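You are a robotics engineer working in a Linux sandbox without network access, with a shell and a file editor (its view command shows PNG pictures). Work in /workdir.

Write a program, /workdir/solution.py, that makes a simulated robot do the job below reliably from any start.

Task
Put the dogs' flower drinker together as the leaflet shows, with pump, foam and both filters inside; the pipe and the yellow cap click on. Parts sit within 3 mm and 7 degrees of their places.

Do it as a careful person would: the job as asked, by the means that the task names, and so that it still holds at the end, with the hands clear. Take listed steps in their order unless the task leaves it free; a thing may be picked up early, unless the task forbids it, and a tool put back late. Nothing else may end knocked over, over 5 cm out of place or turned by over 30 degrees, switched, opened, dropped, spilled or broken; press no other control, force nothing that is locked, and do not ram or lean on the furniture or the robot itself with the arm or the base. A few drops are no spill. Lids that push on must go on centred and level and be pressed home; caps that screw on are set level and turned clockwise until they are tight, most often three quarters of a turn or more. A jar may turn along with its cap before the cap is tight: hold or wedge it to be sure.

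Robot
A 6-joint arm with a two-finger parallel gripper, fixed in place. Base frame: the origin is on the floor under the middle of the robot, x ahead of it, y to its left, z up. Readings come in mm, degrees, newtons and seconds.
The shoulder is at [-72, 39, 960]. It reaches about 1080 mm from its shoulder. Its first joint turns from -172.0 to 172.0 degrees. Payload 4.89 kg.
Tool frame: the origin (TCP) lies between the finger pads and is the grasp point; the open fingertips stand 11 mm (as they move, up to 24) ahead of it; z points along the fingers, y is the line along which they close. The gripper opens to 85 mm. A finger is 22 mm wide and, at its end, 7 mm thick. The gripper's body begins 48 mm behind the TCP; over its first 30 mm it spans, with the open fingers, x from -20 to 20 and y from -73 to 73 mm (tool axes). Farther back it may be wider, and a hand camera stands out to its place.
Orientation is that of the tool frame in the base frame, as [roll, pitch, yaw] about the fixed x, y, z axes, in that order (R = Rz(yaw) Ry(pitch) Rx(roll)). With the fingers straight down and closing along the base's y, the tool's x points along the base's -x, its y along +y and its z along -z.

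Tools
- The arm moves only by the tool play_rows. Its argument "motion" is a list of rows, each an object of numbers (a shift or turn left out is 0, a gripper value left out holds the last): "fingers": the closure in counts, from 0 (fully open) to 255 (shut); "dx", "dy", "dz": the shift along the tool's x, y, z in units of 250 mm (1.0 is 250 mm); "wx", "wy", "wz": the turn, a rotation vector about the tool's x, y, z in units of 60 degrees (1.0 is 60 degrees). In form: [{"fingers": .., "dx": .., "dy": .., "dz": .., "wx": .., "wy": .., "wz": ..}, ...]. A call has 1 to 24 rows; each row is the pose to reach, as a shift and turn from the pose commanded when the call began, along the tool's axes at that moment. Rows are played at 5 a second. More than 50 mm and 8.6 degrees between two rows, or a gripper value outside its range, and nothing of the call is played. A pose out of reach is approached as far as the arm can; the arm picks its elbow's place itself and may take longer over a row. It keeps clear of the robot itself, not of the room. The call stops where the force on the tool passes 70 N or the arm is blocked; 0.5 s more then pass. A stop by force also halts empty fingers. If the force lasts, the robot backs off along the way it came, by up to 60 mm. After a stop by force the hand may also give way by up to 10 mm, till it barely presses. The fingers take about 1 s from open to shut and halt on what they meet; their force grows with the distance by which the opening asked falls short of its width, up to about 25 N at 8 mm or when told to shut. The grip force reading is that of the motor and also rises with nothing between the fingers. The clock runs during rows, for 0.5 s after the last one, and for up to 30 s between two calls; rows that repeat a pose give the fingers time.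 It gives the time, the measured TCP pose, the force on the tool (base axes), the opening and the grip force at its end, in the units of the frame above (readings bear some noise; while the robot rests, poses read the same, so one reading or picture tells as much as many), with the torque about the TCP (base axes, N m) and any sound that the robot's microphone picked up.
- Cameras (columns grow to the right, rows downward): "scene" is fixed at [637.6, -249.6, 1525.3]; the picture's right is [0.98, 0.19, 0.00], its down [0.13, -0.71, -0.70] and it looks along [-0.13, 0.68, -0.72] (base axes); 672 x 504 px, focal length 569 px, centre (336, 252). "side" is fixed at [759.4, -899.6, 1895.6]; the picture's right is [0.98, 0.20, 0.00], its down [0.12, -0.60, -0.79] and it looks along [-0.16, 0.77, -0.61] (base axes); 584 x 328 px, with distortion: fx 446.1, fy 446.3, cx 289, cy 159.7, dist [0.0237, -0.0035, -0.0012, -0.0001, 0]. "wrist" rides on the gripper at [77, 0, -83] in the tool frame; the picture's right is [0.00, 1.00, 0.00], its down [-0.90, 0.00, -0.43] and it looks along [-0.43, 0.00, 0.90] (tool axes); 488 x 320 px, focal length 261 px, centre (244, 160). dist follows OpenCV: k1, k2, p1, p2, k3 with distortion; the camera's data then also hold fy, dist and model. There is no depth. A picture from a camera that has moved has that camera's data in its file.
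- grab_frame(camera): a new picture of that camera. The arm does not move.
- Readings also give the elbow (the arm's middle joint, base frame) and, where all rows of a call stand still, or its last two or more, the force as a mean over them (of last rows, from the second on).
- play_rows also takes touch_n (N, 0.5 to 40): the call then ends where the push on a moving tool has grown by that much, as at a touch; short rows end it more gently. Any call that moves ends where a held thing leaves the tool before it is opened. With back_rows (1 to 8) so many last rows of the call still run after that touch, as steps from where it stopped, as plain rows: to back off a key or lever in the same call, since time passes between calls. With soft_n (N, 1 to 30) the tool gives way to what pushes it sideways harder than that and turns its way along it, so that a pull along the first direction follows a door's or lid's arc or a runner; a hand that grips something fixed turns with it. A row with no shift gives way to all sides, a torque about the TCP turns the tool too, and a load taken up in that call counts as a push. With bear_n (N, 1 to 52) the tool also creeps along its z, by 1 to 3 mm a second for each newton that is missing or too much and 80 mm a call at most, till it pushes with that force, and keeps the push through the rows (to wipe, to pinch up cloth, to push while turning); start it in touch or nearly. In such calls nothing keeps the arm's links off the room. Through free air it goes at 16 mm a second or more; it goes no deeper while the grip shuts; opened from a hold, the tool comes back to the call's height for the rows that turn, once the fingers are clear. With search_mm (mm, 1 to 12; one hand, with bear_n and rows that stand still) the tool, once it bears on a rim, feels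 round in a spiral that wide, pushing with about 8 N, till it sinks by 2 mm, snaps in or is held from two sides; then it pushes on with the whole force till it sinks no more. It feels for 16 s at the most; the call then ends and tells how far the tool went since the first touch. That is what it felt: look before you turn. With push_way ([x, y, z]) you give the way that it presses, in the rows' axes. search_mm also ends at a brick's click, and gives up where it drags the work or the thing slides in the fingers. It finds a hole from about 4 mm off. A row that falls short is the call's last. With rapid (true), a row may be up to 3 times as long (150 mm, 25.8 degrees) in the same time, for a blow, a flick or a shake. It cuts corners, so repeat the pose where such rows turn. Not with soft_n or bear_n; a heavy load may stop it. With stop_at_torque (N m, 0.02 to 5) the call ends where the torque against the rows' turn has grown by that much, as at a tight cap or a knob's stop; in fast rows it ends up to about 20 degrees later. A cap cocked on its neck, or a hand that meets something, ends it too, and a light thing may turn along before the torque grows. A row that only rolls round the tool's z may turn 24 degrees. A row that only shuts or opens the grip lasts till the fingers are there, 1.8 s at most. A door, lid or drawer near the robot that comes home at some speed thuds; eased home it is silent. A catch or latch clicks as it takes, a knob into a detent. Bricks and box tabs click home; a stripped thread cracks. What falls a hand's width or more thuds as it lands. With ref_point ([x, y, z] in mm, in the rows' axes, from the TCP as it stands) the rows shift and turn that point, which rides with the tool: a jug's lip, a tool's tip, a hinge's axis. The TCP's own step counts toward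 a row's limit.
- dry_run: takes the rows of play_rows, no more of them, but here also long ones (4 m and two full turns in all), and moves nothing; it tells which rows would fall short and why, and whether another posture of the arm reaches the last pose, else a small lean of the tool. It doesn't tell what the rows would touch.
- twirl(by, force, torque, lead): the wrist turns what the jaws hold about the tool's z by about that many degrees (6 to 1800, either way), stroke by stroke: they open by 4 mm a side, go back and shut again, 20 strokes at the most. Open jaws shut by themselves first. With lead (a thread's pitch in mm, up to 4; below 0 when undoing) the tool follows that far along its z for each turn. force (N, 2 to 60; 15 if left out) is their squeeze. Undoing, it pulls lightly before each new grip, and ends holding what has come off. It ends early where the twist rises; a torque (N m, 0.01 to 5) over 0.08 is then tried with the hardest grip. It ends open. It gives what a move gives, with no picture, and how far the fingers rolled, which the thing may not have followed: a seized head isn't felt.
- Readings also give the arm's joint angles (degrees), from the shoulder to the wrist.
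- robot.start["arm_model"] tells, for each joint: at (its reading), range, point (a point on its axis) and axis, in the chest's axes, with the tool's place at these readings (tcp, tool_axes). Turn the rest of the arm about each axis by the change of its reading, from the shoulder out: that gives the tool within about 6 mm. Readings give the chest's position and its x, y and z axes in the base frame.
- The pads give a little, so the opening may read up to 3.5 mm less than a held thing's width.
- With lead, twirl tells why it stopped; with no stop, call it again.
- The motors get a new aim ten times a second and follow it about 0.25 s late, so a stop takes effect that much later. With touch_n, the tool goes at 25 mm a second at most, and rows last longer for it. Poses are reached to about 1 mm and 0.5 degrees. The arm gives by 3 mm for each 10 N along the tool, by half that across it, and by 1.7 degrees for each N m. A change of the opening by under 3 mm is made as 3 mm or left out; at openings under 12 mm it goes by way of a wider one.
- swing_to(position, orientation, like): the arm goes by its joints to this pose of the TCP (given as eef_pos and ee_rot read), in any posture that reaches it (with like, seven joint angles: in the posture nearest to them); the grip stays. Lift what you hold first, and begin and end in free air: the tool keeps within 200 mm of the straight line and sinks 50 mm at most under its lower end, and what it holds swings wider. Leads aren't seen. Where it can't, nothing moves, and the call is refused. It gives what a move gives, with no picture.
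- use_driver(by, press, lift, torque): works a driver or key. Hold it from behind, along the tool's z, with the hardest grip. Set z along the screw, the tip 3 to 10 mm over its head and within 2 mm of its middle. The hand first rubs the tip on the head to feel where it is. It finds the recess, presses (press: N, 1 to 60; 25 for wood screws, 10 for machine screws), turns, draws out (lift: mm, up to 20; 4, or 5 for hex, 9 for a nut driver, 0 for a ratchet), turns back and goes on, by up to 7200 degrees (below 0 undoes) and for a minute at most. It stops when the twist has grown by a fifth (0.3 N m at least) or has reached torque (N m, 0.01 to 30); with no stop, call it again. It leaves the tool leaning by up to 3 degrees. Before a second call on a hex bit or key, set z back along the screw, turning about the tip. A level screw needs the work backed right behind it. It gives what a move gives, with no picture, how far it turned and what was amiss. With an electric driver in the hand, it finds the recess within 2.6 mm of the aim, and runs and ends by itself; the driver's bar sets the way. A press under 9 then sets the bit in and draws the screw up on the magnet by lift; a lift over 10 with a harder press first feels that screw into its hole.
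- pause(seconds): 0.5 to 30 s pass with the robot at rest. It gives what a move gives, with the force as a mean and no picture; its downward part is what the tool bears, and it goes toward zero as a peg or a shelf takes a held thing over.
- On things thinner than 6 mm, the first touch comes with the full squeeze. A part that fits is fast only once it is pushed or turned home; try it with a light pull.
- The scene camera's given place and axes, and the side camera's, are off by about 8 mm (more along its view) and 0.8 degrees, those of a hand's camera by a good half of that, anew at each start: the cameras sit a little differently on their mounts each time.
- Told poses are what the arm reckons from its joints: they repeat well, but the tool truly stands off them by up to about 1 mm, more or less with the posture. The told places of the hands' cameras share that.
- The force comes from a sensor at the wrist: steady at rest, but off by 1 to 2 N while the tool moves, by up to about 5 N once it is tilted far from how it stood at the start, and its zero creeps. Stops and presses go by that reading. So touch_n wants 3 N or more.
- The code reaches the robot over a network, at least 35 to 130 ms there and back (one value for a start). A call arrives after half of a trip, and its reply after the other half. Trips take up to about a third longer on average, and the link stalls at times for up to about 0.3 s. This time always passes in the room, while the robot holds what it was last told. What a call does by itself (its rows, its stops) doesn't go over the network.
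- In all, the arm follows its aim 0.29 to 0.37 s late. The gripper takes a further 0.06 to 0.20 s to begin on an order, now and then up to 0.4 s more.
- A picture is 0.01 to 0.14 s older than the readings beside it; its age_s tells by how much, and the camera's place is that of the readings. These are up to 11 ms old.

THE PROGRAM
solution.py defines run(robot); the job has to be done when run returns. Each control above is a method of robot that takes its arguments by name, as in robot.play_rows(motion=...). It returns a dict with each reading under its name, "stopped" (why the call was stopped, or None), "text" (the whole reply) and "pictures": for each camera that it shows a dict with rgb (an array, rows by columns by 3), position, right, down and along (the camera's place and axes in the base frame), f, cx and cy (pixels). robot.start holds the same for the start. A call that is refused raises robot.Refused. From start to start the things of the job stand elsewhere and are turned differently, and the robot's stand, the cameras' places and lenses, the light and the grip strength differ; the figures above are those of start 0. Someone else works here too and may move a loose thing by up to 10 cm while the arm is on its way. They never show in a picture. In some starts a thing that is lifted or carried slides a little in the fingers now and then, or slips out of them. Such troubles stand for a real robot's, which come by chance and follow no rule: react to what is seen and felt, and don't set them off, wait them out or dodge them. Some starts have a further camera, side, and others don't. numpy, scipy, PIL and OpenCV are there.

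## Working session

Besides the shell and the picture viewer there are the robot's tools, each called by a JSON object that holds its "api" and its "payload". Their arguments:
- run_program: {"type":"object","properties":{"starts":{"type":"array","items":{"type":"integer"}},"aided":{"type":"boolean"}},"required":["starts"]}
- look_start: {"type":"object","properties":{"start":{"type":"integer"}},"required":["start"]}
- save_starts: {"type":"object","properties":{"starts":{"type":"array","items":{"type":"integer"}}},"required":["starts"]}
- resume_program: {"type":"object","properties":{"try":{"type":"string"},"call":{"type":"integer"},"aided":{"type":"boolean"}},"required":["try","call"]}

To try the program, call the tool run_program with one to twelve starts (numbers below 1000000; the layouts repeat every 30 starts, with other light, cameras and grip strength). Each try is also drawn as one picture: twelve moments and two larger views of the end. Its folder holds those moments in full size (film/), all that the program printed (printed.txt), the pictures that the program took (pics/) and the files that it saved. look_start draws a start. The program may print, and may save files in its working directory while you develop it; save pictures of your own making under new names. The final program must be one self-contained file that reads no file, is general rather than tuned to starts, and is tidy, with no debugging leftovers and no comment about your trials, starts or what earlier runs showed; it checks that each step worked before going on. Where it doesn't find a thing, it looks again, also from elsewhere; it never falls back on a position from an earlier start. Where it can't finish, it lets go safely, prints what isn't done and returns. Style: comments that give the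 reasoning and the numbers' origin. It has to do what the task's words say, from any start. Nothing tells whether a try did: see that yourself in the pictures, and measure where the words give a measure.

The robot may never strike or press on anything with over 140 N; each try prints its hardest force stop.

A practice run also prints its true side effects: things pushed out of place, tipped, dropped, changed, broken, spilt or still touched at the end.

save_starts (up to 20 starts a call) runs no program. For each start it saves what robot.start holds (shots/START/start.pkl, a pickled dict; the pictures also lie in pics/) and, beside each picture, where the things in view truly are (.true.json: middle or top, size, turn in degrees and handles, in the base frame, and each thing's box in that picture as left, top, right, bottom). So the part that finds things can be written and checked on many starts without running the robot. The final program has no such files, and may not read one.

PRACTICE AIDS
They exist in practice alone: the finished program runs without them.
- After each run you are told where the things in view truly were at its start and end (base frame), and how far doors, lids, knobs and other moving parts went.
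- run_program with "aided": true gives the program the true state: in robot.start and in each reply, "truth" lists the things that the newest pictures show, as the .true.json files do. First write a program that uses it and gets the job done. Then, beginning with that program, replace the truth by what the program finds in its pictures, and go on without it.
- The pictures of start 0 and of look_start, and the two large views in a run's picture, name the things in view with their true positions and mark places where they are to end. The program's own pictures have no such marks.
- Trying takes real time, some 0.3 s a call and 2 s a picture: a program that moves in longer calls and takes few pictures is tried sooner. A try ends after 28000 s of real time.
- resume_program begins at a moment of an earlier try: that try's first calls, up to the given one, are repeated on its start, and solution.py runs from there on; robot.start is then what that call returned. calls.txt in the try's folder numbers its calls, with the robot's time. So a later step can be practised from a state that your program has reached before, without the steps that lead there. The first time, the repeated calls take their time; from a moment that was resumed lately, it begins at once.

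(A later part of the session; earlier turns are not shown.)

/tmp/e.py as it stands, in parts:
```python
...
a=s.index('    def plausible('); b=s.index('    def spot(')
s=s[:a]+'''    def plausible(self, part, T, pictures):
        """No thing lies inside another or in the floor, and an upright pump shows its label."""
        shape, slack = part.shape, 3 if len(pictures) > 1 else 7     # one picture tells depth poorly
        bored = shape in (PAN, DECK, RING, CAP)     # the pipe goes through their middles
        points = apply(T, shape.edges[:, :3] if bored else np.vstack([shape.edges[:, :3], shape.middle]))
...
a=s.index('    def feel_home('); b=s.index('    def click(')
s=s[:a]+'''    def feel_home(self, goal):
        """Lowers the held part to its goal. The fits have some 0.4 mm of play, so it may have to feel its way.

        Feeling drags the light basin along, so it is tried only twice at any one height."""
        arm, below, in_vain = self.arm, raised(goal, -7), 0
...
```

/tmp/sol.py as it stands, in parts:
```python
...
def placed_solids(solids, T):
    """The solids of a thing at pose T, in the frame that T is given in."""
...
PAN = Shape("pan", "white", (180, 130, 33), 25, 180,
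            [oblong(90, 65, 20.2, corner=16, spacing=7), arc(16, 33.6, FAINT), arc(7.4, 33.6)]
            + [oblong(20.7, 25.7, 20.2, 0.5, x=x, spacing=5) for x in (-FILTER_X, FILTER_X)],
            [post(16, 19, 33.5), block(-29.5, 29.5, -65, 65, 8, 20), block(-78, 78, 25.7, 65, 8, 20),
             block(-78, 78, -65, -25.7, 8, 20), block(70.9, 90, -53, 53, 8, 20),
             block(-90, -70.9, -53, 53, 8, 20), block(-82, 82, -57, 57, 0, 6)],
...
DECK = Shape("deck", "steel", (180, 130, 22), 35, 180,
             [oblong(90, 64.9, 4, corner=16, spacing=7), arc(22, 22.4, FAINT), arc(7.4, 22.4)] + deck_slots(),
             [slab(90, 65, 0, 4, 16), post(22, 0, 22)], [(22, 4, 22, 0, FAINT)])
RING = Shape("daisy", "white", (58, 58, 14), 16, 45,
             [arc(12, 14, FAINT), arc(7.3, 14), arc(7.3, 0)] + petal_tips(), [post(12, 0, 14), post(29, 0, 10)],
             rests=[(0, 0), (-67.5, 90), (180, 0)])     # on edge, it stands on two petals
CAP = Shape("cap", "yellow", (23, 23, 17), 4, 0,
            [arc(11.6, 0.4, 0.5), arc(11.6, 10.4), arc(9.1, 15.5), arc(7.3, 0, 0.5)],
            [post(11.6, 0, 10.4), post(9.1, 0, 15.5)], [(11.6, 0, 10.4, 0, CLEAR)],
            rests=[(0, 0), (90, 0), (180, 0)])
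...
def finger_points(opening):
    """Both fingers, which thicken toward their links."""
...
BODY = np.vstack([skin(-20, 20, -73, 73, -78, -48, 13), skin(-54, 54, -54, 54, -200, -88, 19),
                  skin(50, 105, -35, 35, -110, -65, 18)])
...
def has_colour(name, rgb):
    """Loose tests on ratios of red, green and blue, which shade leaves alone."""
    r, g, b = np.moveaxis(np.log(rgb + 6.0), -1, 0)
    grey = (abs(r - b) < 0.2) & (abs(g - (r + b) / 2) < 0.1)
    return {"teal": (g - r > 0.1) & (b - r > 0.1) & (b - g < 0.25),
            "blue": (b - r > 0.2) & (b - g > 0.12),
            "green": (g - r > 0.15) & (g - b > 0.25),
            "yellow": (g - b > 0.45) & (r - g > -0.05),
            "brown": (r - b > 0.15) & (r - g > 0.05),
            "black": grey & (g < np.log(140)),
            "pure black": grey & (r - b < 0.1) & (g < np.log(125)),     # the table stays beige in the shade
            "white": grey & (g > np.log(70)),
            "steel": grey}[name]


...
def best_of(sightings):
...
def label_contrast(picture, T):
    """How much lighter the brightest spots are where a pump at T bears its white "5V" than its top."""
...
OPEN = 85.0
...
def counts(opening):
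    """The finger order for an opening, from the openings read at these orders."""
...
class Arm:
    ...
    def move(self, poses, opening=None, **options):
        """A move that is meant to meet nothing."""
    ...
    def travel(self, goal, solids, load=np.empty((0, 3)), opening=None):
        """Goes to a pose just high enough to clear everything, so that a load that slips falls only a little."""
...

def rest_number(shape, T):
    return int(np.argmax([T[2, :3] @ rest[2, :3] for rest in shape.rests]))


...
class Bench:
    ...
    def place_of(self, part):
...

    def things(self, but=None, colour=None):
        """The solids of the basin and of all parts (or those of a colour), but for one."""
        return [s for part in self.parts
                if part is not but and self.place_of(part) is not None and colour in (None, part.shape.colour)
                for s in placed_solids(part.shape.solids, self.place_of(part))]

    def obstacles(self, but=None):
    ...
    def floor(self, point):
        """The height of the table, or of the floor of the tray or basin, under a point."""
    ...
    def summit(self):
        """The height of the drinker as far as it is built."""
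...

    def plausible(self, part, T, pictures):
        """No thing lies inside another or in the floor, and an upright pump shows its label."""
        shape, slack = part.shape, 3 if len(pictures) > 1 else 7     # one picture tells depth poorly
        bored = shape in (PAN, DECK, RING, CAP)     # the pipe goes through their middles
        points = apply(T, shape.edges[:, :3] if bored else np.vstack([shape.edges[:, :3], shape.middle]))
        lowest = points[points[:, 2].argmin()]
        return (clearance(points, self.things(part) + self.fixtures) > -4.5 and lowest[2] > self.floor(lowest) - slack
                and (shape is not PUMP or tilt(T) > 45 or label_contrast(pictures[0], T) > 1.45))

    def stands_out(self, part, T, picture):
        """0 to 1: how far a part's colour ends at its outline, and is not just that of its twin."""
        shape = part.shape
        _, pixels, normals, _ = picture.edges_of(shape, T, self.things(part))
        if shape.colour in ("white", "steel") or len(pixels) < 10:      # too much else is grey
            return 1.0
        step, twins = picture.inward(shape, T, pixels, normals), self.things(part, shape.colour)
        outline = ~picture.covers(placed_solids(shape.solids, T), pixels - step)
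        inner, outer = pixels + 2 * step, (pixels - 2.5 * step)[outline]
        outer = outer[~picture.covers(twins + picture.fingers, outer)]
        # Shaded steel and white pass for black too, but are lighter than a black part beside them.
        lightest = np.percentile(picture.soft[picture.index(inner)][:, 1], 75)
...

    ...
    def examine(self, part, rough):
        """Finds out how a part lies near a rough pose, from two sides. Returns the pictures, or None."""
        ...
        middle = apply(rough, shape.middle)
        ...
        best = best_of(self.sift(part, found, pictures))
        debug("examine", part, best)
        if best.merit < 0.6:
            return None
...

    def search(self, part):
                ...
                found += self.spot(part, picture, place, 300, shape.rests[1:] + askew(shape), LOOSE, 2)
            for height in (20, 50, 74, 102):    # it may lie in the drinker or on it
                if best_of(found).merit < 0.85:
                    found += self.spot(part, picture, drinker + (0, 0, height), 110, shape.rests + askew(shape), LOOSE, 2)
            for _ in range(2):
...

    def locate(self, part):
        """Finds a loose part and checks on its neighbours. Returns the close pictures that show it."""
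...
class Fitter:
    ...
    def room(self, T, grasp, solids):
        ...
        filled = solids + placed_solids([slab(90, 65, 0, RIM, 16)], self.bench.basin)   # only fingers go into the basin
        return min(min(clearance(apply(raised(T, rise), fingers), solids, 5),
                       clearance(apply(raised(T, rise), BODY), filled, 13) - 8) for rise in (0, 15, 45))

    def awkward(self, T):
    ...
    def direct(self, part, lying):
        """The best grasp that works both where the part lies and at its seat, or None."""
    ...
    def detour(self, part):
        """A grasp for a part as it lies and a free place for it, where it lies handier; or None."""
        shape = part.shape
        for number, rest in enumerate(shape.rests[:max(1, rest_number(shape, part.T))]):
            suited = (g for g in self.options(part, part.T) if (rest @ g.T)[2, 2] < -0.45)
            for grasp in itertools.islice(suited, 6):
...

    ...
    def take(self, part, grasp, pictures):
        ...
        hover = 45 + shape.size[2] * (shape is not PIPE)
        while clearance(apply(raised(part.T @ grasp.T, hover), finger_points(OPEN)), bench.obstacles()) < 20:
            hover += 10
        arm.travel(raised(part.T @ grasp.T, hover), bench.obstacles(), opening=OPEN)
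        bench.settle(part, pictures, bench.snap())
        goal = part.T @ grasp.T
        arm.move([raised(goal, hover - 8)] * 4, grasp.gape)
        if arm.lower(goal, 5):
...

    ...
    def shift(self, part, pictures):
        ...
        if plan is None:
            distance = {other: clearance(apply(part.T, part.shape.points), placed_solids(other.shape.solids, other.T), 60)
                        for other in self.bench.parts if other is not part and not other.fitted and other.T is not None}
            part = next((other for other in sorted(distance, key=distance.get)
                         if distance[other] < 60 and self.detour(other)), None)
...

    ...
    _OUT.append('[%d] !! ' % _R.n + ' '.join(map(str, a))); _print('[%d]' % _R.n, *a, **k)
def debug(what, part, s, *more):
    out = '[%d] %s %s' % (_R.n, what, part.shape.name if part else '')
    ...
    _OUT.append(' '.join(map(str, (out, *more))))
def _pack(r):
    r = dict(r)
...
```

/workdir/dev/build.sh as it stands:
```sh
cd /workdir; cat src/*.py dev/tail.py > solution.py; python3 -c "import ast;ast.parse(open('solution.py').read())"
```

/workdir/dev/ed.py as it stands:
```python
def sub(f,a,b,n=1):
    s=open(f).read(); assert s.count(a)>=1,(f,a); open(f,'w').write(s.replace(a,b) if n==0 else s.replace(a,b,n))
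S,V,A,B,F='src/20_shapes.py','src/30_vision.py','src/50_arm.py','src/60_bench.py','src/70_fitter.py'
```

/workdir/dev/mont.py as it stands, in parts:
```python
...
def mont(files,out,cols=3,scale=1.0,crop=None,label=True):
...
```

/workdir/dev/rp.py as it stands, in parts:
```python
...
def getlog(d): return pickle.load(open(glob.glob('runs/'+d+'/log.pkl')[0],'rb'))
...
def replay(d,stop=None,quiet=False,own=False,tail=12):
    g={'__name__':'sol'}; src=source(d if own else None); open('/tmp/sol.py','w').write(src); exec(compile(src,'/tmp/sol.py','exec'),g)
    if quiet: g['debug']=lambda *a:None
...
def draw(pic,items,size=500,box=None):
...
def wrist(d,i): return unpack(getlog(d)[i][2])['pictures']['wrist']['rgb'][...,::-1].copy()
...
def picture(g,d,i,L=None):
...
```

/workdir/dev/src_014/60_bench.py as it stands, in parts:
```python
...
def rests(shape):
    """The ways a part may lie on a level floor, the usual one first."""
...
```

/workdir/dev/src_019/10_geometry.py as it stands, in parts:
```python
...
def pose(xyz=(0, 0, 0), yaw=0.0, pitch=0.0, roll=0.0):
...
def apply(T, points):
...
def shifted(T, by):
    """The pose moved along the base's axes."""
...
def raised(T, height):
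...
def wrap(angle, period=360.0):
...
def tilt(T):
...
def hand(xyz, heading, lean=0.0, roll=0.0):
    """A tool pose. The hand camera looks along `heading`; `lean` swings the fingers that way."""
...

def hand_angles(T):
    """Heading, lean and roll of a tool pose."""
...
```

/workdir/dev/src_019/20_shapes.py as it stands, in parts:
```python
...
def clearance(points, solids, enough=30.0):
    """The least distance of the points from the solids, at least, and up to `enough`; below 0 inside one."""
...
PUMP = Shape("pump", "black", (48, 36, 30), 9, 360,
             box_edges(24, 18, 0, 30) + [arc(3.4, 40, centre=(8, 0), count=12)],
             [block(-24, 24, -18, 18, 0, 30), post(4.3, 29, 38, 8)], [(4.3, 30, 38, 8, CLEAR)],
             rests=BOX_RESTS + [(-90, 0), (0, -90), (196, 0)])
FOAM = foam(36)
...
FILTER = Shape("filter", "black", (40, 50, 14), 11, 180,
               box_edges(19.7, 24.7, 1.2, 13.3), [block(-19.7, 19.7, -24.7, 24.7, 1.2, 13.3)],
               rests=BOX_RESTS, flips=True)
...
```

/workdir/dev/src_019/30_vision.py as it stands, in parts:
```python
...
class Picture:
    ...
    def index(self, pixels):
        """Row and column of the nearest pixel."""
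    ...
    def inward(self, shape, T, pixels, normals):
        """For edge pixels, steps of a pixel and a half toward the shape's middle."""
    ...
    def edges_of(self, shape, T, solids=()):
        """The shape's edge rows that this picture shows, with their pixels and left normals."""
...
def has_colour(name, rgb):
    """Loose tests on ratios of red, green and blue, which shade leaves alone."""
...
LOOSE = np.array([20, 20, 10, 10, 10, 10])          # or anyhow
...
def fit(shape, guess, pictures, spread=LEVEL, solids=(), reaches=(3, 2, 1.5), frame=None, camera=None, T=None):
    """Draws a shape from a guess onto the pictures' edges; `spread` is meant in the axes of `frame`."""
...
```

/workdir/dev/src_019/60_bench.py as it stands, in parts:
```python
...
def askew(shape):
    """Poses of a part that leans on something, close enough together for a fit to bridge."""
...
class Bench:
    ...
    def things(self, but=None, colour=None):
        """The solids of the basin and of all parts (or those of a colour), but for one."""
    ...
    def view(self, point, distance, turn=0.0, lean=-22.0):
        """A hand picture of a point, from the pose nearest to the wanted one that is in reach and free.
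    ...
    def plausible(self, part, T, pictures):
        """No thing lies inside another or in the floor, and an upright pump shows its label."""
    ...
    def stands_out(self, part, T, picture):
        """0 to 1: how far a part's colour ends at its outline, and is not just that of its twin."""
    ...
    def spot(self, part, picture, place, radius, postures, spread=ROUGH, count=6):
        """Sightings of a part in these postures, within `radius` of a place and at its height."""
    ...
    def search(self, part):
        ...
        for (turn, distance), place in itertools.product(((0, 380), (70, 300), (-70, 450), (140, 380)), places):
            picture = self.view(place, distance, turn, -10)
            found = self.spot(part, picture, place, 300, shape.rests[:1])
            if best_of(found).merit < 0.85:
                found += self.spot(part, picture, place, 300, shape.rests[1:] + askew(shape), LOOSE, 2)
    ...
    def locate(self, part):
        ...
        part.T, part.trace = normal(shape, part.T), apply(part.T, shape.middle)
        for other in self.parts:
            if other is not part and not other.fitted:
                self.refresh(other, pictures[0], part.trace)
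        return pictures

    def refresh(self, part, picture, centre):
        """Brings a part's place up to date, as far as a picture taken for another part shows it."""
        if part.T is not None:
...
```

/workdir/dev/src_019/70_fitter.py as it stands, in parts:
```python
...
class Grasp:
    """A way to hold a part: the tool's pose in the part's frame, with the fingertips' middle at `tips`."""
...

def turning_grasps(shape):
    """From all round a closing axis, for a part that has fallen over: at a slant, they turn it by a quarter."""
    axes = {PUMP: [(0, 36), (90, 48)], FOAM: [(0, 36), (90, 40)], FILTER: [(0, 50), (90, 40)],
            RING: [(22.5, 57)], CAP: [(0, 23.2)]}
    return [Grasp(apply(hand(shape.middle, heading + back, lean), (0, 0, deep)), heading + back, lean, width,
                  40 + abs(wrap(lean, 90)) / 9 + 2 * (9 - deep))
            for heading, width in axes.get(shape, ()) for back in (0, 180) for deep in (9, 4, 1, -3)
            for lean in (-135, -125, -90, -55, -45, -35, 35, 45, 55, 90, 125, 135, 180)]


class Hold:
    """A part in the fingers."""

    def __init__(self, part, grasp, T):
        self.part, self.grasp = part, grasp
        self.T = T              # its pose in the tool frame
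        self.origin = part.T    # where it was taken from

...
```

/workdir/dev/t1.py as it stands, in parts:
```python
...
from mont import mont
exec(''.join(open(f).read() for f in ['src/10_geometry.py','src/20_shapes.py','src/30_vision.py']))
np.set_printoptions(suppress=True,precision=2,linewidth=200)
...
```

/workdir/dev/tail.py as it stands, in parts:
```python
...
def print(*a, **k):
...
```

```bash
cd /workdir; for s in 26 27; do echo "== $s"; sed -n '/INJECT pump/,$p' runs/019_start$s/debug.txt | grep '^\[' | cut -c1-130 | head -32; done; echo == 25; grep -E "^\[(4[5-9]|5[0-9]|24[1-9]|2[56][0-9]|27[0-9])\]" runs/019_start25/debug.txt | cut -c1-170
```

```text
== 26
[45] ======== INJECT pump row 14 of travel
[45] >> INJECTED: the held thing left the tool | None
[45] !! Trying again: a move was INJECTED: the held thing left the tool.
[47] search pump m0.62 s0.63 c1.02 v0.94 at [669.1 395.1 775.6] err [-94.9 -81.9   4.6] tilt 90/6
[49] examine above pump
[49] search pump m0.56 s0.77 c1.12 v1.00 at [798.8 519.  859.4] err [34.8 42.  88.4] tilt 90/86
[51] examine above pump m0.58 s0.76 c1.37 v1.00 at [810.4 517.4 869.9] err [46.4 40.4 98.9] tilt 90/153
[53] examine pump m0.41 s0.57 c1.10 v1.00 at [807.7 516.3 873.5] err [ 43.7  39.3 102.5] tilt 90/153
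[55] search pump m0.67 s0.79 c1.04 v0.78 at [770.7 486.2 773.7] err [6.7 9.2 2.7] tilt 90/86
[57] examine above pump m0.69 s0.83 c1.06 v0.81 at [769.  483.  772.1] err [5.  6.  1.1] tilt 90/109
[59] examine pump m0.56 s0.79 c0.87 v1.00 at [767.1 471.4 770.5] err [ 3.1 -5.6 -0.5] tilt 90/90
[59] search pump m0.55 s0.78 c0.84 v1.00 at [774.  465.8 779.4] err [ 10.  -11.2   8.4] tilt 90/154
[61] examine above pump m0.70 s0.82 c1.11 v0.77 at [769.  485.  772.1] err [5.  8.  1.1] tilt 90/107
[63] examine pump m0.39 s0.57 c0.88 v0.77 at [770.3 485.7 768.8] err [ 6.3  8.7 -2.2] tilt 90/105
[65] search pump m0.47 s0.71 c0.91 v0.70 at [743.4 551.1 861.7] err [-20.6  74.1  90.7] tilt 90/157
[67] examine above pump m0.52 s0.70 c1.14 v1.00 at [787.4 535.4 859.8] err [23.4 58.4 88.8] tilt 90/88
[69] examine pump m0.38 s0.53 c1.22 v1.00 at [791.7 535.2 863.9] err [27.7 58.2 92.9] tilt 90/69
[69] search pump m0.33 s0.62 c1.00 v0.64 at [766.6 547.4 839. ] err [ 2.6 70.4 68. ] tilt 90/69
[71] search pump m0.61 s0.72 c1.18 v0.96 at [706.6 163.8 763.7] err [ -57.4 -313.2   -7.3] tilt 90/77
[73] examine above pump m0.62 s0.73 c1.27 v0.96 at [708.4 163.1 770. ] err [ -55.6 -313.9   -1. ] tilt 90/169
[75] examine pump m0.36 s0.47 c0.92 v1.00 at [711.1 165.9 777.2] err [ -52.9 -311.1    6.2] tilt 90/94
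[75] search pump m0.42 s0.61 c0.87 v0.71 at [841.5 441.  838. ] err [ 77.5 -36.   67. ] tilt 90/165
[77] search pump m0.77 s0.91 c1.31 v0.78 at [835.7 476.6 858.8] err [71.7 -0.4 87.8] tilt 90/71
[79] examine above pump m0.51 s0.76 c1.36 v1.00 at [823.2 492.1 857.4] err [59.2 15.1 86.4] tilt 90/75
[81] examine pump m0.36 s0.52 c1.08 v1.00 at [823.2 491.3 857.7] err [59.2 14.3 86.7] tilt 90/77
[81] search pump m0.65 s0.77 c1.11 v0.82 at [631.2 446.7 841.1] err [-132.8  -30.3   70.1] tilt 90/156
[83] examine above pump
[85] search pump m0.64 s0.89 c1.34 v0.64 at [604.9 479.2 771.8] err [-159.1    2.2    0.8] tilt 90/89
[87] examine above pump
[87] search pump m0.40 s0.47 c0.98 v0.82 at [648.7 435.  874.6] err [-115.3  -42.   103.6] tilt 90/94
[89] search pump
[91] search pump m0.58 s0.76 c1.19 v1.00 at [785.2 211.5 767.3] err [  21.2 -265.5   -3.7] tilt 90/175
== 27
[43] ======== INJECT pump row 8 of travel
[43] >> INJECTED: the held thing left the tool | None
[43] !! Trying again: a move was INJECTED: the held thing left the tool.
[45] search pump m0.75 s0.76 c0.99 v0.97 at [381.6 392.4 759.9] err [ -1.4   2.4 -11.1] tilt 17/0
[47] examine above pump m0.81 s0.81 c1.12 v0.96 at [382.2 390.4 765.4] err [-0.8  0.4 -5.6] tilt 17/10
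[49] examine pump m0.44 s0.62 c0.85 v0.93 at [382.4 390.8 765.1] err [-0.6  0.8 -5.9] tilt 17/170
[49] search pump m0.61 s0.87 c1.43 v0.66 at [273.4 241.3 770. ] err [-109.6 -148.7   -1. ] tilt 17/142
[51] examine above pump m0.30 s0.50 c1.07 v1.00 at [234.3 216.2 765.4] err [-148.7 -173.8   -5.6] tilt 17/66
[53] search pump
[55] search pump m0.55 s0.55 c1.06 v0.75 at [612.3 169.7 865.3] err [ 229.3 -220.3   94.3] tilt 17/23
[57] examine above pump
[57] search pump m0.43 s0.67 c0.77 v1.00 at [488.9 212.8 810.9] err [ 105.9 -177.2   39.9] tilt 17/174
[59] search pump m0.52 s0.74 c1.39 v1.00 at [833.2  65.1 777.8] err [ 450.2 -324.9    6.8] tilt 17/95
[61] examine above pump
[61] search pump m0.48 s0.78 c1.43 v0.99 at [848.5  81.6 768. ] err [ 465.5 -308.4   -3. ] tilt 17/92
[63] examine above pump m0.51 s0.69 c1.40 v1.00 at [877.1 100.6 766. ] err [ 494.1 -289.4   -5. ] tilt 17/16
[65] examine pump m0.37 s0.59 c1.11 v1.00 at [869.   94.2 768.4] err [ 486.  -295.8   -2.6] tilt 17/154
[67] search pump m0.51 s0.69 c1.38 v1.00 at [301.7 220.1 759.3] err [ -81.3 -169.9  -11.7] tilt 17/156
[69] examine above pump m0.30 s0.47 c1.03 v1.00 at [258.8 200.5 764. ] err [-124.2 -189.5   -7. ] tilt 17/66
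[69] search pump m0.46 s0.69 c1.38 v1.00 at [299.6 196.3 770.2] err [ -83.4 -193.7   -0.8] tilt 17/144
[72] examine above pump m0.29 s0.41 c0.97 v1.00 at [259.  179.1 773.2] err [-124.  -210.9    2.2] tilt 17/107
[74] search pump m0.68 s0.86 c1.17 v0.88 at [341.5 565.9 779.4] err [-41.5 175.9   8.4] tilt 17/143
[76] examine above pump m0.55 s0.85 c1.43 v0.95 at [333.5 574.8 774.1] err [-49.5 184.8   3.1] tilt 17/168
[78] examine pump m0.36 s0.54 c1.05 v1.00 at [342.4 580.1 790.5] err [-40.6 190.1  19.5] tilt 17/164
[78] search pump
[80] search pump m0.43 s0.58 c0.79 v1.00 at [562.1 265.6 811.5] err [ 179.1 -124.4   40.5] tilt 17/6
[82] search pump m0.29 s0.61 c1.43 v0.78 at [493.  -99.6 771. ] err [ 110.  -489.6   -0. ] tilt 17/153
[84] search pump m0.44 s0.62 c1.43 v1.00 at [189.2 224.8 766.8] err [-193.8 -165.2   -4.2] tilt 17/90
[86] search pump m0.55 s0.81 c1.43 v1.00 at [230.8 297.8 765.1] err [-152.2  -92.2   -5.9] tilt 17/152
[87] !! way[-1], goal, 22), opening)
[87] !! cpu 762 calls 87
== 25
[51] close foam m0.77 s0.77 c1.18 v1.00 at [468.1 605.5 766.5] err [1.1 1.5 2.5] tilt 90/89
[54] settle foam m0.41 s0.41 c1.02 v1.00 at [468.8 606.  764.4] err [1.8 2.  0.4] tilt 90/89 free 0.58 [-0.   2.8  0.  -1.3 -0.  -3.3] False
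[54] !! Trying again: the foam has moved.
[57] close foam m0.74 s0.74 c1.13 v1.00 at [468.1 605.6 767.1] err [1.1 1.6 3.1] tilt 90/89
[241] ======== INJECT deck row 9 of travel
[241] >> INJECTED: the held thing left the tool | None
[241] !! Trying again: a move was INJECTED: the held thing left the tool.
[244] search deck m0.64 s0.64 c1.43 v0.97 at [761.4 429.9 801.5] err [-6.6  7.9  5.5] tilt 28/22
[246] examine above deck m0.95 s0.95 c1.42 v0.99 at [769.9 422.5 795. ] err [ 1.9  0.5 -1. ] tilt 28/28
[248] examine deck m0.96 s0.96 c1.42 v0.99 at [769.7 422.3 795.4] err [ 1.7  0.3 -0.6] tilt 28/28
[248] follow pan m0.64 s0.98 c1.22 v0.49 at [650.1 510.1 809.8] err [ 1.1  1.1 -0.2] tilt 0/0 [-0.5 -0.2  0.   0.   0.  -0.1]
[250] settle deck m0.92 s0.92 c1.42 v0.93 at [769.6 422.1 795.3] err [ 1.6  0.1 -0.7] tilt 28/28 free 0.95 [  5.2  -0.   46.3  -0.2 -28.    0. ] False
[252] !! Trying again: the fingers met something at the deck.
[256] close deck m0.96 s0.96 c1.41 v0.98 at [768.8 422.7 796.7] err [0.8 0.7 0.7] tilt 28/28
[258] settle deck m0.94 s0.94 c1.41 v0.90 at [769.2 422.4 795.6] err [ 1.2  0.4 -0.4] tilt 28/28 free 0.94 [  5.1   0.   46.6   0.1 -27.9  -0. ] False
[260] !! Trying again: the fingers met something at the deck.
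[264] close deck m0.95 s0.95 c1.43 v0.98 at [768.9 422.7 795. ] err [ 1.9  0.7 -1. ] tilt 28/28
[266] settle deck m0.97 s0.97 c1.42 v0.96 at [768.7 422.1 795.4] err [ 1.7  0.1 -0.6] tilt 28/28 free 0.95 [  5.2  -0.1  46.5  -0.3 -28.3  -0. ] False
[269] grip deck 43.9 [49.1  0.3 28.3] [ 0.5 -0.6  0.4] 0
[273] held slid deck m0.86 s0.91 c1.43 v0.71 at [650.5 509.3 888.9] err [ 1.5  0.3 -0.1] tilt 0/0 [-0.4 -0.8 -0.4  0.1  0.1 -0.1] firm 0.91
[273] follow pan m0.20 s0.92 c1.43 v0.17 at [648.5 509.8 809.8] err [-0.5  0.8 -0.2] tilt 0/0 [-1.  -1.2 -0.   0.  -0.   0. ]
[275] down deck [ 0.3 -0.1 -0.3 -0.   0.1  0. ] 0.9  True
```

```bash
cd /workdir && export OMP_NUM_THREADS=1 && rm -f v/a.png && python3 - <<'E'
import sys; sys.path[:0]=['dev']
from rp import *
def crop(d,i,w=150,h=110):
    im=wrist(d,i); return cv2.resize(im[160-h:160+h,244-w:244+w],None,fx=1.6,fy=1.6,interpolation=cv2.INTER_CUBIC)
mont([crop('019_start26',i) for i in (57,59,47)]+[crop('019_start27',i) for i in (47,49,45)],'v/a.png',3)
for d,i in (('019_start26',57),('019_start27',47)):
    print([t for t in getlog(d)[i][2]['truth'] if 'pump' in t['name']])
E
```

```text
[{'name': 'drinker pump', 'centre': [764.0, 477.0, 771.0], 'size': [48.0, 36.0, 40.0], 'yaw': -156.0, 'tilt': 90, 'foot_top_z': [748.0, 794.0]}]
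[{'name': 'drinker pump', 'centre': [383.0, 390.0, 771.0], 'size': [48.0, 36.0, 40.0], 'yaw': -5.0, 'tilt': 17, 'foot_top_z': [743.0, 799.0]}]
```

View /workdir/v/a.png

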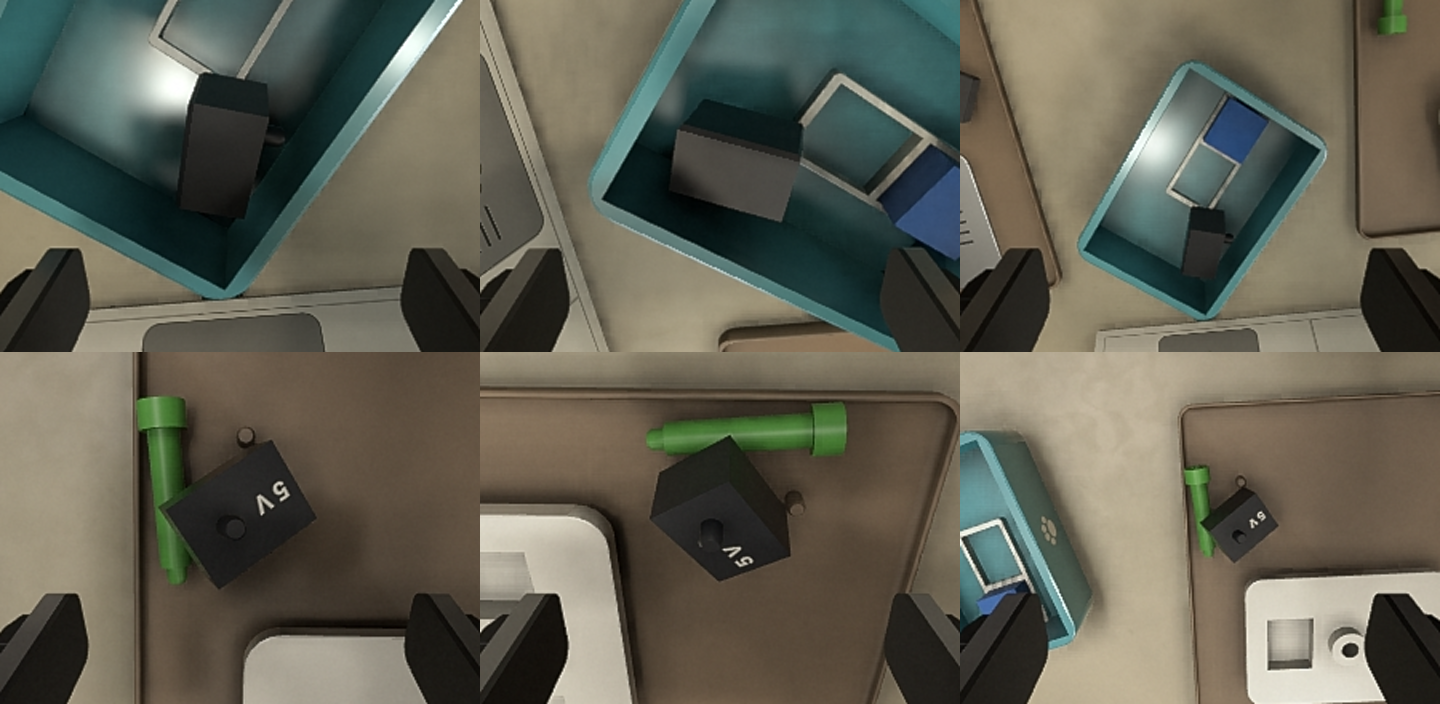

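```bash
cd /workdir && export OMP_NUM_THREADS=1 && cat > /tmp/tp.py <<'E'
import sys,time; sys.path[:0]=['dev']
from rp import *
import rp
d,stop,ids=sys.argv[1],int(sys.argv[2]),list(map(int,sys.argv[3:]))
g=replay(d,stop=stop,quiet=True)
globals().update({k:v for k,v in g.items() if not k.startswith('__') and k not in('d','stop','ids','picture','g')})
bench=g['bench']; part=[p for p in bench.parts if p.shape is PUMP][0]; part.T=None
L=getlog(d); P=[rp.picture(g,0,i,L) for i in ids]
t=[t for t in L[ids[0]][2]['truth'] if 'pump' in t['name']][0]
c=np.array(t['centre']); things=bench.things(part); out=[]
rng=np.random.default_rng(0)
for yaw in range(0,360,10):
  for R in ([pose(roll=90),pose(roll=-90)] if t['tilt']>60 else [pose(pitch=15),pose(pitch=-15),pose(roll=15),pose(roll=-15)]):
    T=pose(c,yaw)@R@pose((0,0,-20))
    out.append(fit(PUMP,T,P,LOOSE,[],(6,4,2.5,1.5)))
s=max(out,key=lambda s:s.support)
print('true',s.support,s.colour,s.share,apply(s.T,(0,0,20))-c,tilt(s.T),bench.plausible(part,s.T,P),[bench.stands_out(part,s.T,p) for p in P])
s2=fit(PUMP,s.T,P,LOOSE,things,(1.5,)); print('with things',s2.support,s2.colour,s2.share, clearance(apply(s.T,PUMP.edges[:,:3]),things))
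for p in P:
    _,px,n,_=p.edges_of(PUMP,s.T); col=p.soft[p.index(px+p.inward(PUMP,s.T,px,n))]*p.camera.gain
    print(np.c_[col,has_colour('black',col)][::12].round())
mont([draw(p,[(PUMP,s.T)],400) for p in P],'v/a%s.png'%d[-2:],2)
E
python3 /tmp/tp.py 019_start26 46 57 59 | tail -32 & python3 /tmp/tp.py 019_start27 44 47 49 > /tmp/o27; wait; grep -E "true|with" /tmp/o27
```

```text
[45] Trying again: a move was INJECTED: the held thing left the tool.
-> End('end')
true 0.8001412429378529 0.8613445378151261 1.0 [ 1.1 -1.  -0.5] 89.91056585089098 True [np.float64(0.9296703296703297), np.float64(0.9901234567901235)]
with things 0.7930790960451976 0.8613445378151261 1.0 0.1848017208623105
[[46. 48. 48.  1.]
 [15. 19. 17.  0.]
 [24. 34. 35.  0.]
 [24. 28. 28.  1.]
 [46. 55. 55.  1.]
 [54. 58. 59.  1.]
 [24. 25. 24.  1.]
 [28. 37. 38.  0.]
 [26. 29. 29.  1.]]
[[76. 82. 82.  1.]
 [32. 34. 32.  1.]
 [42. 43. 42.  1.]
 [20. 44. 47.  0.]
 [11. 33. 35.  0.]
 [21. 32. 31.  0.]
 [33. 43. 43.  0.]
 [81. 83. 82.  1.]
 [76. 80. 79.  1.]]
true 0.9301544660846204 0.9168443496801706 1.0 [-1.1  0.1  0.4] 16.3479928546019 False [np.float64(1.0), np.float64(1.0)]
with things 0.9289713086074177 0.9655561829474874 0.9627659574468086 -6.175045172914537
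```

```bash
cd /workdir && export OMP_NUM_THREADS=1 && python3 - <<'E'
import sys; sys.path[:0]=['dev']
from ed import *
sub(V,'''            "black": grey & (g < np.log(140)),
''','''            "black": (grey & (g < np.log(140))) | ((np.ptp(rgb, axis=-1) < 14) & (g < np.log(55))),     # it mirrors the teal
''')
sub(B,'''    def things(self, but=None, colour=None):
        """The solids of the basin and of all parts (or those of a colour), but for one."""
        return [s for part in self.parts
                if part is not but and self.place_of(part) is not None and colour in (None, part.shape.colour)
                for s in placed_solids(part.shape.solids, self.place_of(part))]
''','''    def others(self, part):
        """All parts but one, the basin among them, as far as their places are known."""
        return [other for other in self.parts if other is not part and self.place_of(other) is not None]

    def solids(self, parts):
        return [s for part in parts for s in placed_solids(part.shape.solids, self.place_of(part))]

    def things(self, but=None):
        return self.solids(self.others(but))
''')
s=open(B).read()
a=s.index("    def plausible(self"); b=s.index("    def stands_out(self")
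s=s[:a]+'''    def plausible(self, part, T, pictures):
        """No thing lies inside another or in the floor, and an upright pump shows its label."""
        shape, slack = part.shape, 3 if len(pictures) > 1 else 7     # one picture tells depth poorly
        edges, middle = apply(T, shape.edges[:, :3]), apply(T, [shape.middle])
        lowest = edges[edges[:, 2].argmin()]
        if lowest[2] < self.floor(lowest) - slack:
            return False
        bored = shape in (PAN, DECK, RING, CAP)     # the pipe goes through their middles
        firm = self.solids(other for other in self.others(part) if other.fitted) + self.fixtures
        if clearance(edges if bored else np.vstack([edges, middle]), firm) < -4.5:
            return False
        # A loose neighbour may have been knocked aside, so only a deep overlap counts.
        for other in (other for other in self.others(part) if not other.fitted):
            if min(clearance(middle, self.solids([other])),
                   clearance(apply(other.T, [other.shape.middle]), placed_solids(shape.solids, T))) < 0:
                return False
        return shape is not PUMP or tilt(T) > 45 or label_contrast(pictures[0], T) > 1.45

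'''+s[b:]
open(B,'w').write(s)
sub(B,'''        step, twins = picture.inward(shape, T, pixels, normals), self.things(part, shape.colour)
''','''        step = picture.inward(shape, T, pixels, normals)
        twins = self.solids(other for other in self.others(part) if other.shape.colour == shape.colour)
''')
sub(B,'''            for height in (20, 50, 74, 102):    # it may lie in the drinker or on it
                if best_of(found).merit < 0.85:
''','''            for height in (20, 50, 74, 102):    # it may lie in the drinker or on it
                if best_of(found).merit < 0.85 and self.table + height < self.summit():
''')
sub(B,'''        debug("examine", part, best)
        if best.merit < 0.6:''','''        debug("examine", part, best)
        if best.merit < 0.56:''')
sub('src/10_geometry.py','''def hand_angles(T):''','''def backed_off(T, distance):
    """Where a hand comes from to reach a pose: from above, but in the plane midway between its fingers."""
    up = np.array([0, 0, 1.0]) - T[2, 1] * T[:3, 1]
    return shifted(T, distance * up / np.linalg.norm(up))


def hand_angles(T):''')
sub(F,'''        return min(min(clearance(apply(raised(T, rise), fingers), solids, 5),
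                       clearance(apply(raised(T, rise), BODY), filled, 13) - 8) for rise in (0, 15, 45))
''','''        return min(min(clearance(apply(at, fingers), solids, 5), clearance(apply(at, BODY), filled, 13) - 8)
                   for at in (T, backed_off(T, 15), backed_off(T, 45)))
''')
sub(F,'''        while clearance(apply(raised(part.T @ grasp.T, hover), finger_points(OPEN)), bench.obstacles()) < 20:
            hover += 10
        arm.travel(raised(part.T @ grasp.T, hover), bench.obstacles(), opening=OPEN)
''','''        while clearance(apply(backed_off(part.T @ grasp.T, hover), finger_points(OPEN)), bench.obstacles()) < 20:
            hover += 10
        arm.travel(backed_off(part.T @ grasp.T, hover), bench.obstacles(), opening=OPEN)
''')
sub(F,'''arm.move([raised(goal, hover - 8)] * 4, grasp.gape)''','''arm.move([backed_off(goal, hover - 8)] * 4, grasp.gape)''')
sub(F,'''        """A grasp for a part as it lies and a free place for it, where it lies handier; or None."""
        shape = part.shape
        for number, rest in enumerate(shape.rests[:max(1, rest_number(shape, part.T))]):
''','''        """A grasp for a part as it lies and a free place for it, where it lies handier; or None."""
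        shape = part.shape
        for number, rest in enumerate(shape.rests[:rest_number(shape, part.T) + 1]):
''')
sub(F,'''            distance = {other: clearance(apply(part.T, part.shape.points), placed_solids(other.shape.solids, other.T), 60)
                        for other in self.bench.parts if other is not part and not other.fitted and other.T is not None}
''','''            distance = {other: clearance(apply(part.T, part.shape.points), self.bench.solids([other]), 60)
                        for other in self.bench.others(part) if not other.fitted}
''')
E
cat > /tmp/te.py <<'E'
"""te.py run stop shape pics...: search picture, then examine pictures"""
import sys,time; sys.path[:0]=['dev']
import rp
from rp import *
d,stop,name,ids=sys.argv[1],int(sys.argv[2]),sys.argv[3],list(map(int,sys.argv[4:]))
g=replay(d,stop=stop,quiet=True); exec(open('/tmp/sol.py').read().split('def debug')[1].split('def _pack')[0].join(['def debug','']),g['bench'].examine.__globals__)
G=g['bench'].examine.__globals__
bench=g['bench']; part=[p for p in bench.parts if p.shape.name==name and not p.fitted][0]; part.T=None; g['fitter'].hold=None
L=getlog(d); P=iter([rp.picture(g,0,i,L) for i in ids]); G['_R'].truth=L[ids[-1]][2]['truth']; G['_OUT'].clear()
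bench.view=lambda *a,**k: next(P)
t=time.time()
try: bench.locate(part)
except (StopIteration,G['Failed']) as e: print(repr(e))
print('\n'.join(G['_OUT']),time.time()-t)
if part.T is not None:
    f=g['fitter']; t=time.time(); gr=f.direct(part,part.T); print('rest',G['rest_number'](part.shape,part.T),'direct',gr and gr.cost)
    if gr is None:
        pl=f.detour(part); print('detour',pl and (pl[0].cost,pl[0].width,G['rest_number'](part.shape,pl[1])),time.time()-t)
E
python3 /tmp/te.py 019_start26 46 pump 55 57 59 | tail -8 & python3 /tmp/te.py 019_start27 44 pump 45 47 49 > /tmp/o27; wait; tail -8 /tmp/o27
```

```text
[45] Trying again: a move was INJECTED: the held thing left the tool.
-> End('end')
[46] search pump m0.80 s0.94 c1.08 v1.00 at [765.6 470.5 774.6] err [ 1.6 -6.5  3.6] tilt 90/88
[46] examine above pump m0.69 s0.87 c1.41 v1.00 at [766.8 471.2 771.6] err [ 2.8 -5.8  0.6] tilt 90/90
[46] examine pump m0.65 s0.80 c1.18 v1.00 at [767.1 471.4 770.4] err [ 3.1 -5.6 -0.6] tilt 90/90
[46] follow basin m0.85 s0.89 c1.92 v0.72 at [729.6 441.7 770.2] err [ 0.6 -1.3 -0.8] tilt 0/0 [-0.7 -0.5  0.  -0.   0.  -0. ] 94.13067674636841
rest 2 direct None
detour None 0.24148082733154297
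[43] Trying again: a move was INJECTED: the held thing left the tool.
-> End('end')
StopIteration()
[44] search pump m0.96 s0.96 c1.15 v0.96 at [382.1 388.7 767.8] err [-0.9 -1.3 -3.2] tilt 17/15
[44] examine above pump m0.90 s0.90 c1.15 v0.97 at [382.6 389.2 767.3] err [-0.4 -0.8 -3.7] tilt 17/15
[44] examine pump m0.46 s0.46 c1.23 v0.99 at [382.2 391.7 766.7] err [-0.8  1.7 -4.3] tilt 17/16
[44] search pump m0.89 s0.89 c1.13 v0.97 at [381.9 388.5 769.4] err [-1.1 -1.5 -1.6] tilt 17/12 49.55977511405945
```

```bash
cd /workdir && export OMP_NUM_THREADS=1 && cat > /tmp/t27.py <<'E'
import sys,time; sys.path[:0]=['dev']
import rp
from rp import *
d='019_start27'; g=replay(d,stop=44,quiet=True)
globals().update({k:v for k,v in g.items() if not k.startswith('__') and k not in('d','picture','g')})
part=[p for p in bench.parts if p.shape is PUMP][0]; part.T=None; L=getlog(d); P=[rp.picture(g,0,i,L) for i in (47,49)]
gs=bench.spot(part,P[0],np.array([382,389,744.]),45,PUMP.rests[:1]+askew(PUMP)[:4],LOOSE,3); things=bench.things(part)
for s in sorted(gs,key=lambda s:-s.merit)[:3]:
    print('guess',round(s.merit,2),apply(s.T,PUMP.middle),round(tilt(s.T)))
    for re in ((10,6,4,2.5,1.5),(4,2.5,1.5)):
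        for rise in (-14,-7,0,7,14):
            f=fit(PUMP,raised(s.T,rise),P,LOOSE,things,re); e=apply(f.T,PUMP.edges[:,:3])
            print('  ',len(re),rise,round(f.merit,2),apply(f.T,PUMP.middle),round(tilt(f.T)),bench.plausible(part,f.T,P),round(e[:,2].min(),1),round(label_contrast(P[0],f.T),2),round(clearance(e,bench.fixtures),1))
print(bench.floor(np.array([382,389,744.])))
E
python3 /tmp/t27.py | tail -36
```

```text
[43] Trying again: a move was INJECTED: the held thing left the tool.
-> End('end')
guess 0.95 [382.7 389.1 767.8] 16
   5 -14 0.92 [382.9 389.1 766.5] 16 False 744.2 4.05 0.6
   5 -7 0.92 [382.9 389.1 766.5] 16 False 744.2 4.05 0.6
   5 0 0.92 [382.9 389.1 766.5] 16 False 744.2 4.05 0.6
   5 7 0.92 [382.9 389.1 766.6] 16 False 744.2 4.05 0.6
   5 14 0.92 [382.9 389.1 766.6] 16 False 744.2 4.05 0.6
   3 -14 0.36 [382.6 389.4 756.8] 15 False 735.0 3.63 -2.0
   3 -7 0.92 [382.9 389.1 766.5] 16 False 744.2 4.05 0.6
   3 0 0.92 [382.9 389.1 766.5] 16 False 744.2 4.05 0.6
   3 7 0.92 [382.9 389.1 766.6] 16 False 744.2 4.05 0.6
   3 14 0.86 [382.8 389.1 767.3] 16 True 745.0 3.71 1.5
743.5643737187964
```

```bash
cd /workdir && export OMP_NUM_THREADS=1 && python3 - <<'E'
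import sys; sys.path[:0]=['dev']
from ed import *
sub(B,'''placed_solids(shape.solids, T))) < 0:''','''placed_solids(shape.solids, T))) < -1.9:''')
sub(B,'''            picture = self.view(place, distance, turn, -10)
            found =''','''            picture = self.view(place, distance, turn, -10)
            self.refresh_others(part, picture, place)
            found =''')
sub(B,'''        for other in self.parts:
            if other is not part and not other.fitted:
                self.refresh(other, pictures[0], part.trace)
        return pictures

    def refresh(self, part, picture, centre):
''','''        self.refresh_others(part, pictures[0], part.trace)
        return pictures

    def refresh_others(self, part, picture, centre):
        for other in self.parts:
            if other is not part and not other.fitted:
                self.refresh(other, picture, centre)

    def refresh(self, part, picture, centre):
''')
s=open(F).read()
a=s.index("def turning_grasps"); b=s.index("class Hold:")
s=s[:a]+'''def turning_grasps(shape):
    """From all round a closing axis, for a part that has fallen over: at a slant, they turn it by a quarter."""
    # Heading and width. The frame stands for the part; rolled, it gives a grip on its top and underside.
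    upright = pose(shape.middle)
    rolled = pose(shape.middle - (10 * (shape is PUMP), 0, 0), roll=90)     # beside the pump's outlet
    axes = {PUMP: [(0, 36, upright), (90, 48, upright), (0, 30, rolled)],
            FOAM: [(0, 36, upright), (90, 40, upright), (0, 30, rolled)],
            FILTER: [(0, 50, upright), (90, 40, upright), (0, 14, rolled)],
            RING: [(22.5, 57, upright)], CAP: [(0, 23.2, upright)]}
    return [Grasp(apply(hand((0, 0, 0), heading + back, lean), (0, 0, deep)), heading + back, lean, width,
                  40 + abs(wrap(lean, 90)) / 9 + 2 * (9 - deep) + 6 * (5 - play), frame, play)
            for heading, width, frame in axes.get(shape, ()) for back in (0, 180) for deep in (9, 4, 1, -3, -8)
            for lean in (-135, -125, -90, -55, -45, -35, 0, 35, 45, 55, 90, 125, 135, 180) for play in (5, 2.5)
            if lean or frame is rolled]


'''+s[b:]
open(F,'w').write(s)
E
python3 /tmp/te.py 019_start26 46 pump 55 57 59 | tail -6 & python3 /tmp/te.py 019_start27 44 pump 45 47 49 > /tmp/o27; wait; tail -8 /tmp/o27
```

```text
[46] search pump m0.80 s0.94 c1.08 v1.00 at [765.6 470.5 774.6] err [ 1.6 -6.5  3.6] tilt 90/88
[46] examine above pump m0.69 s0.87 c1.41 v1.00 at [766.8 471.2 771.6] err [ 2.8 -5.8  0.6] tilt 90/90
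[46] examine pump m0.65 s0.80 c1.18 v1.00 at [767.1 471.4 770.4] err [ 3.1 -5.6 -0.6] tilt 90/90
[46] follow basin m0.85 s0.89 c1.92 v0.72 at [729.6 441.7 770.2] err [ 0.6 -1.3 -0.8] tilt 0/0 [-0.7 -0.5  0.  -0.   0.  -0. ] 92.88728976249695
rest 2 direct None
detour None 0.8452253341674805
[43] Trying again: a move was INJECTED: the held thing left the tool.
-> End('end')
[44] refresh pipe m0.81 s0.83 c1.31 v1.00 at [399.7 364.5 752.5] err [-1.3  0.5 -0.5] tilt 93/93
[44] search pump m0.97 s0.97 c1.19 v0.99 at [382.3 389.2 766.6] err [-0.7 -0.8 -4.4] tilt 17/15
[44] examine above pump m0.95 s0.95 c1.14 v1.00 at [382.7 389.1 767.8] err [-0.3 -0.9 -3.2] tilt 17/16
[44] examine pump m0.92 s0.92 c1.23 v1.00 at [382.9 389.1 766.6] err [-0.1 -0.9 -4.4] tilt 17/16
[44] follow basin m0.00 s0.00 c0.00 v0.00 at [558.3 257.4 770.6] err [-0.7  0.4 -0.4] tilt 0/0 [0. 0. 0. 0. 0. 0.] 40.000497341156006
rest 0 direct 0.0
```

```bash
cd /workdir && sed -i 's/^_P_DROP = .*/_P_DROP = 0/' dev/tail.py && sh dev/build.sh && rm -rf dev/src_020 && cp -r src dev/src_020 && export OMP_NUM_THREADS=1 && python3 - <<'E' 2>&1 | tail -4 | cut -c1-160
import sys; sys.path[:0]=['dev']
from rp import *
g=replay('017_start15',stop=176,tail=3)
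E
```

```text
-> End('end')
[172] follow deck m0.99 s0.99 c1.43 v0.82 at [620.8 524.5 824.3] err [ 0.8 -0.5 -0.7] tilt 0/0 [-0.3 -0.1  0.  -0.   0.  -0. ]
[172] seated daisy m0.87 s0.87 c1.10 v1.00 at [620.5 524.2 843.7] err [ 0.5 -0.8  0.7] tilt 0/1 [ 0.3 -0.5  1.4 -0.8 -0.7 -0.5]
[174] close cap m0.95 s0.95 c1.43 v1.00 at [732.3 194.9 751.6] err [ 0.3 -1.1 -0.4] tilt 0/0
```

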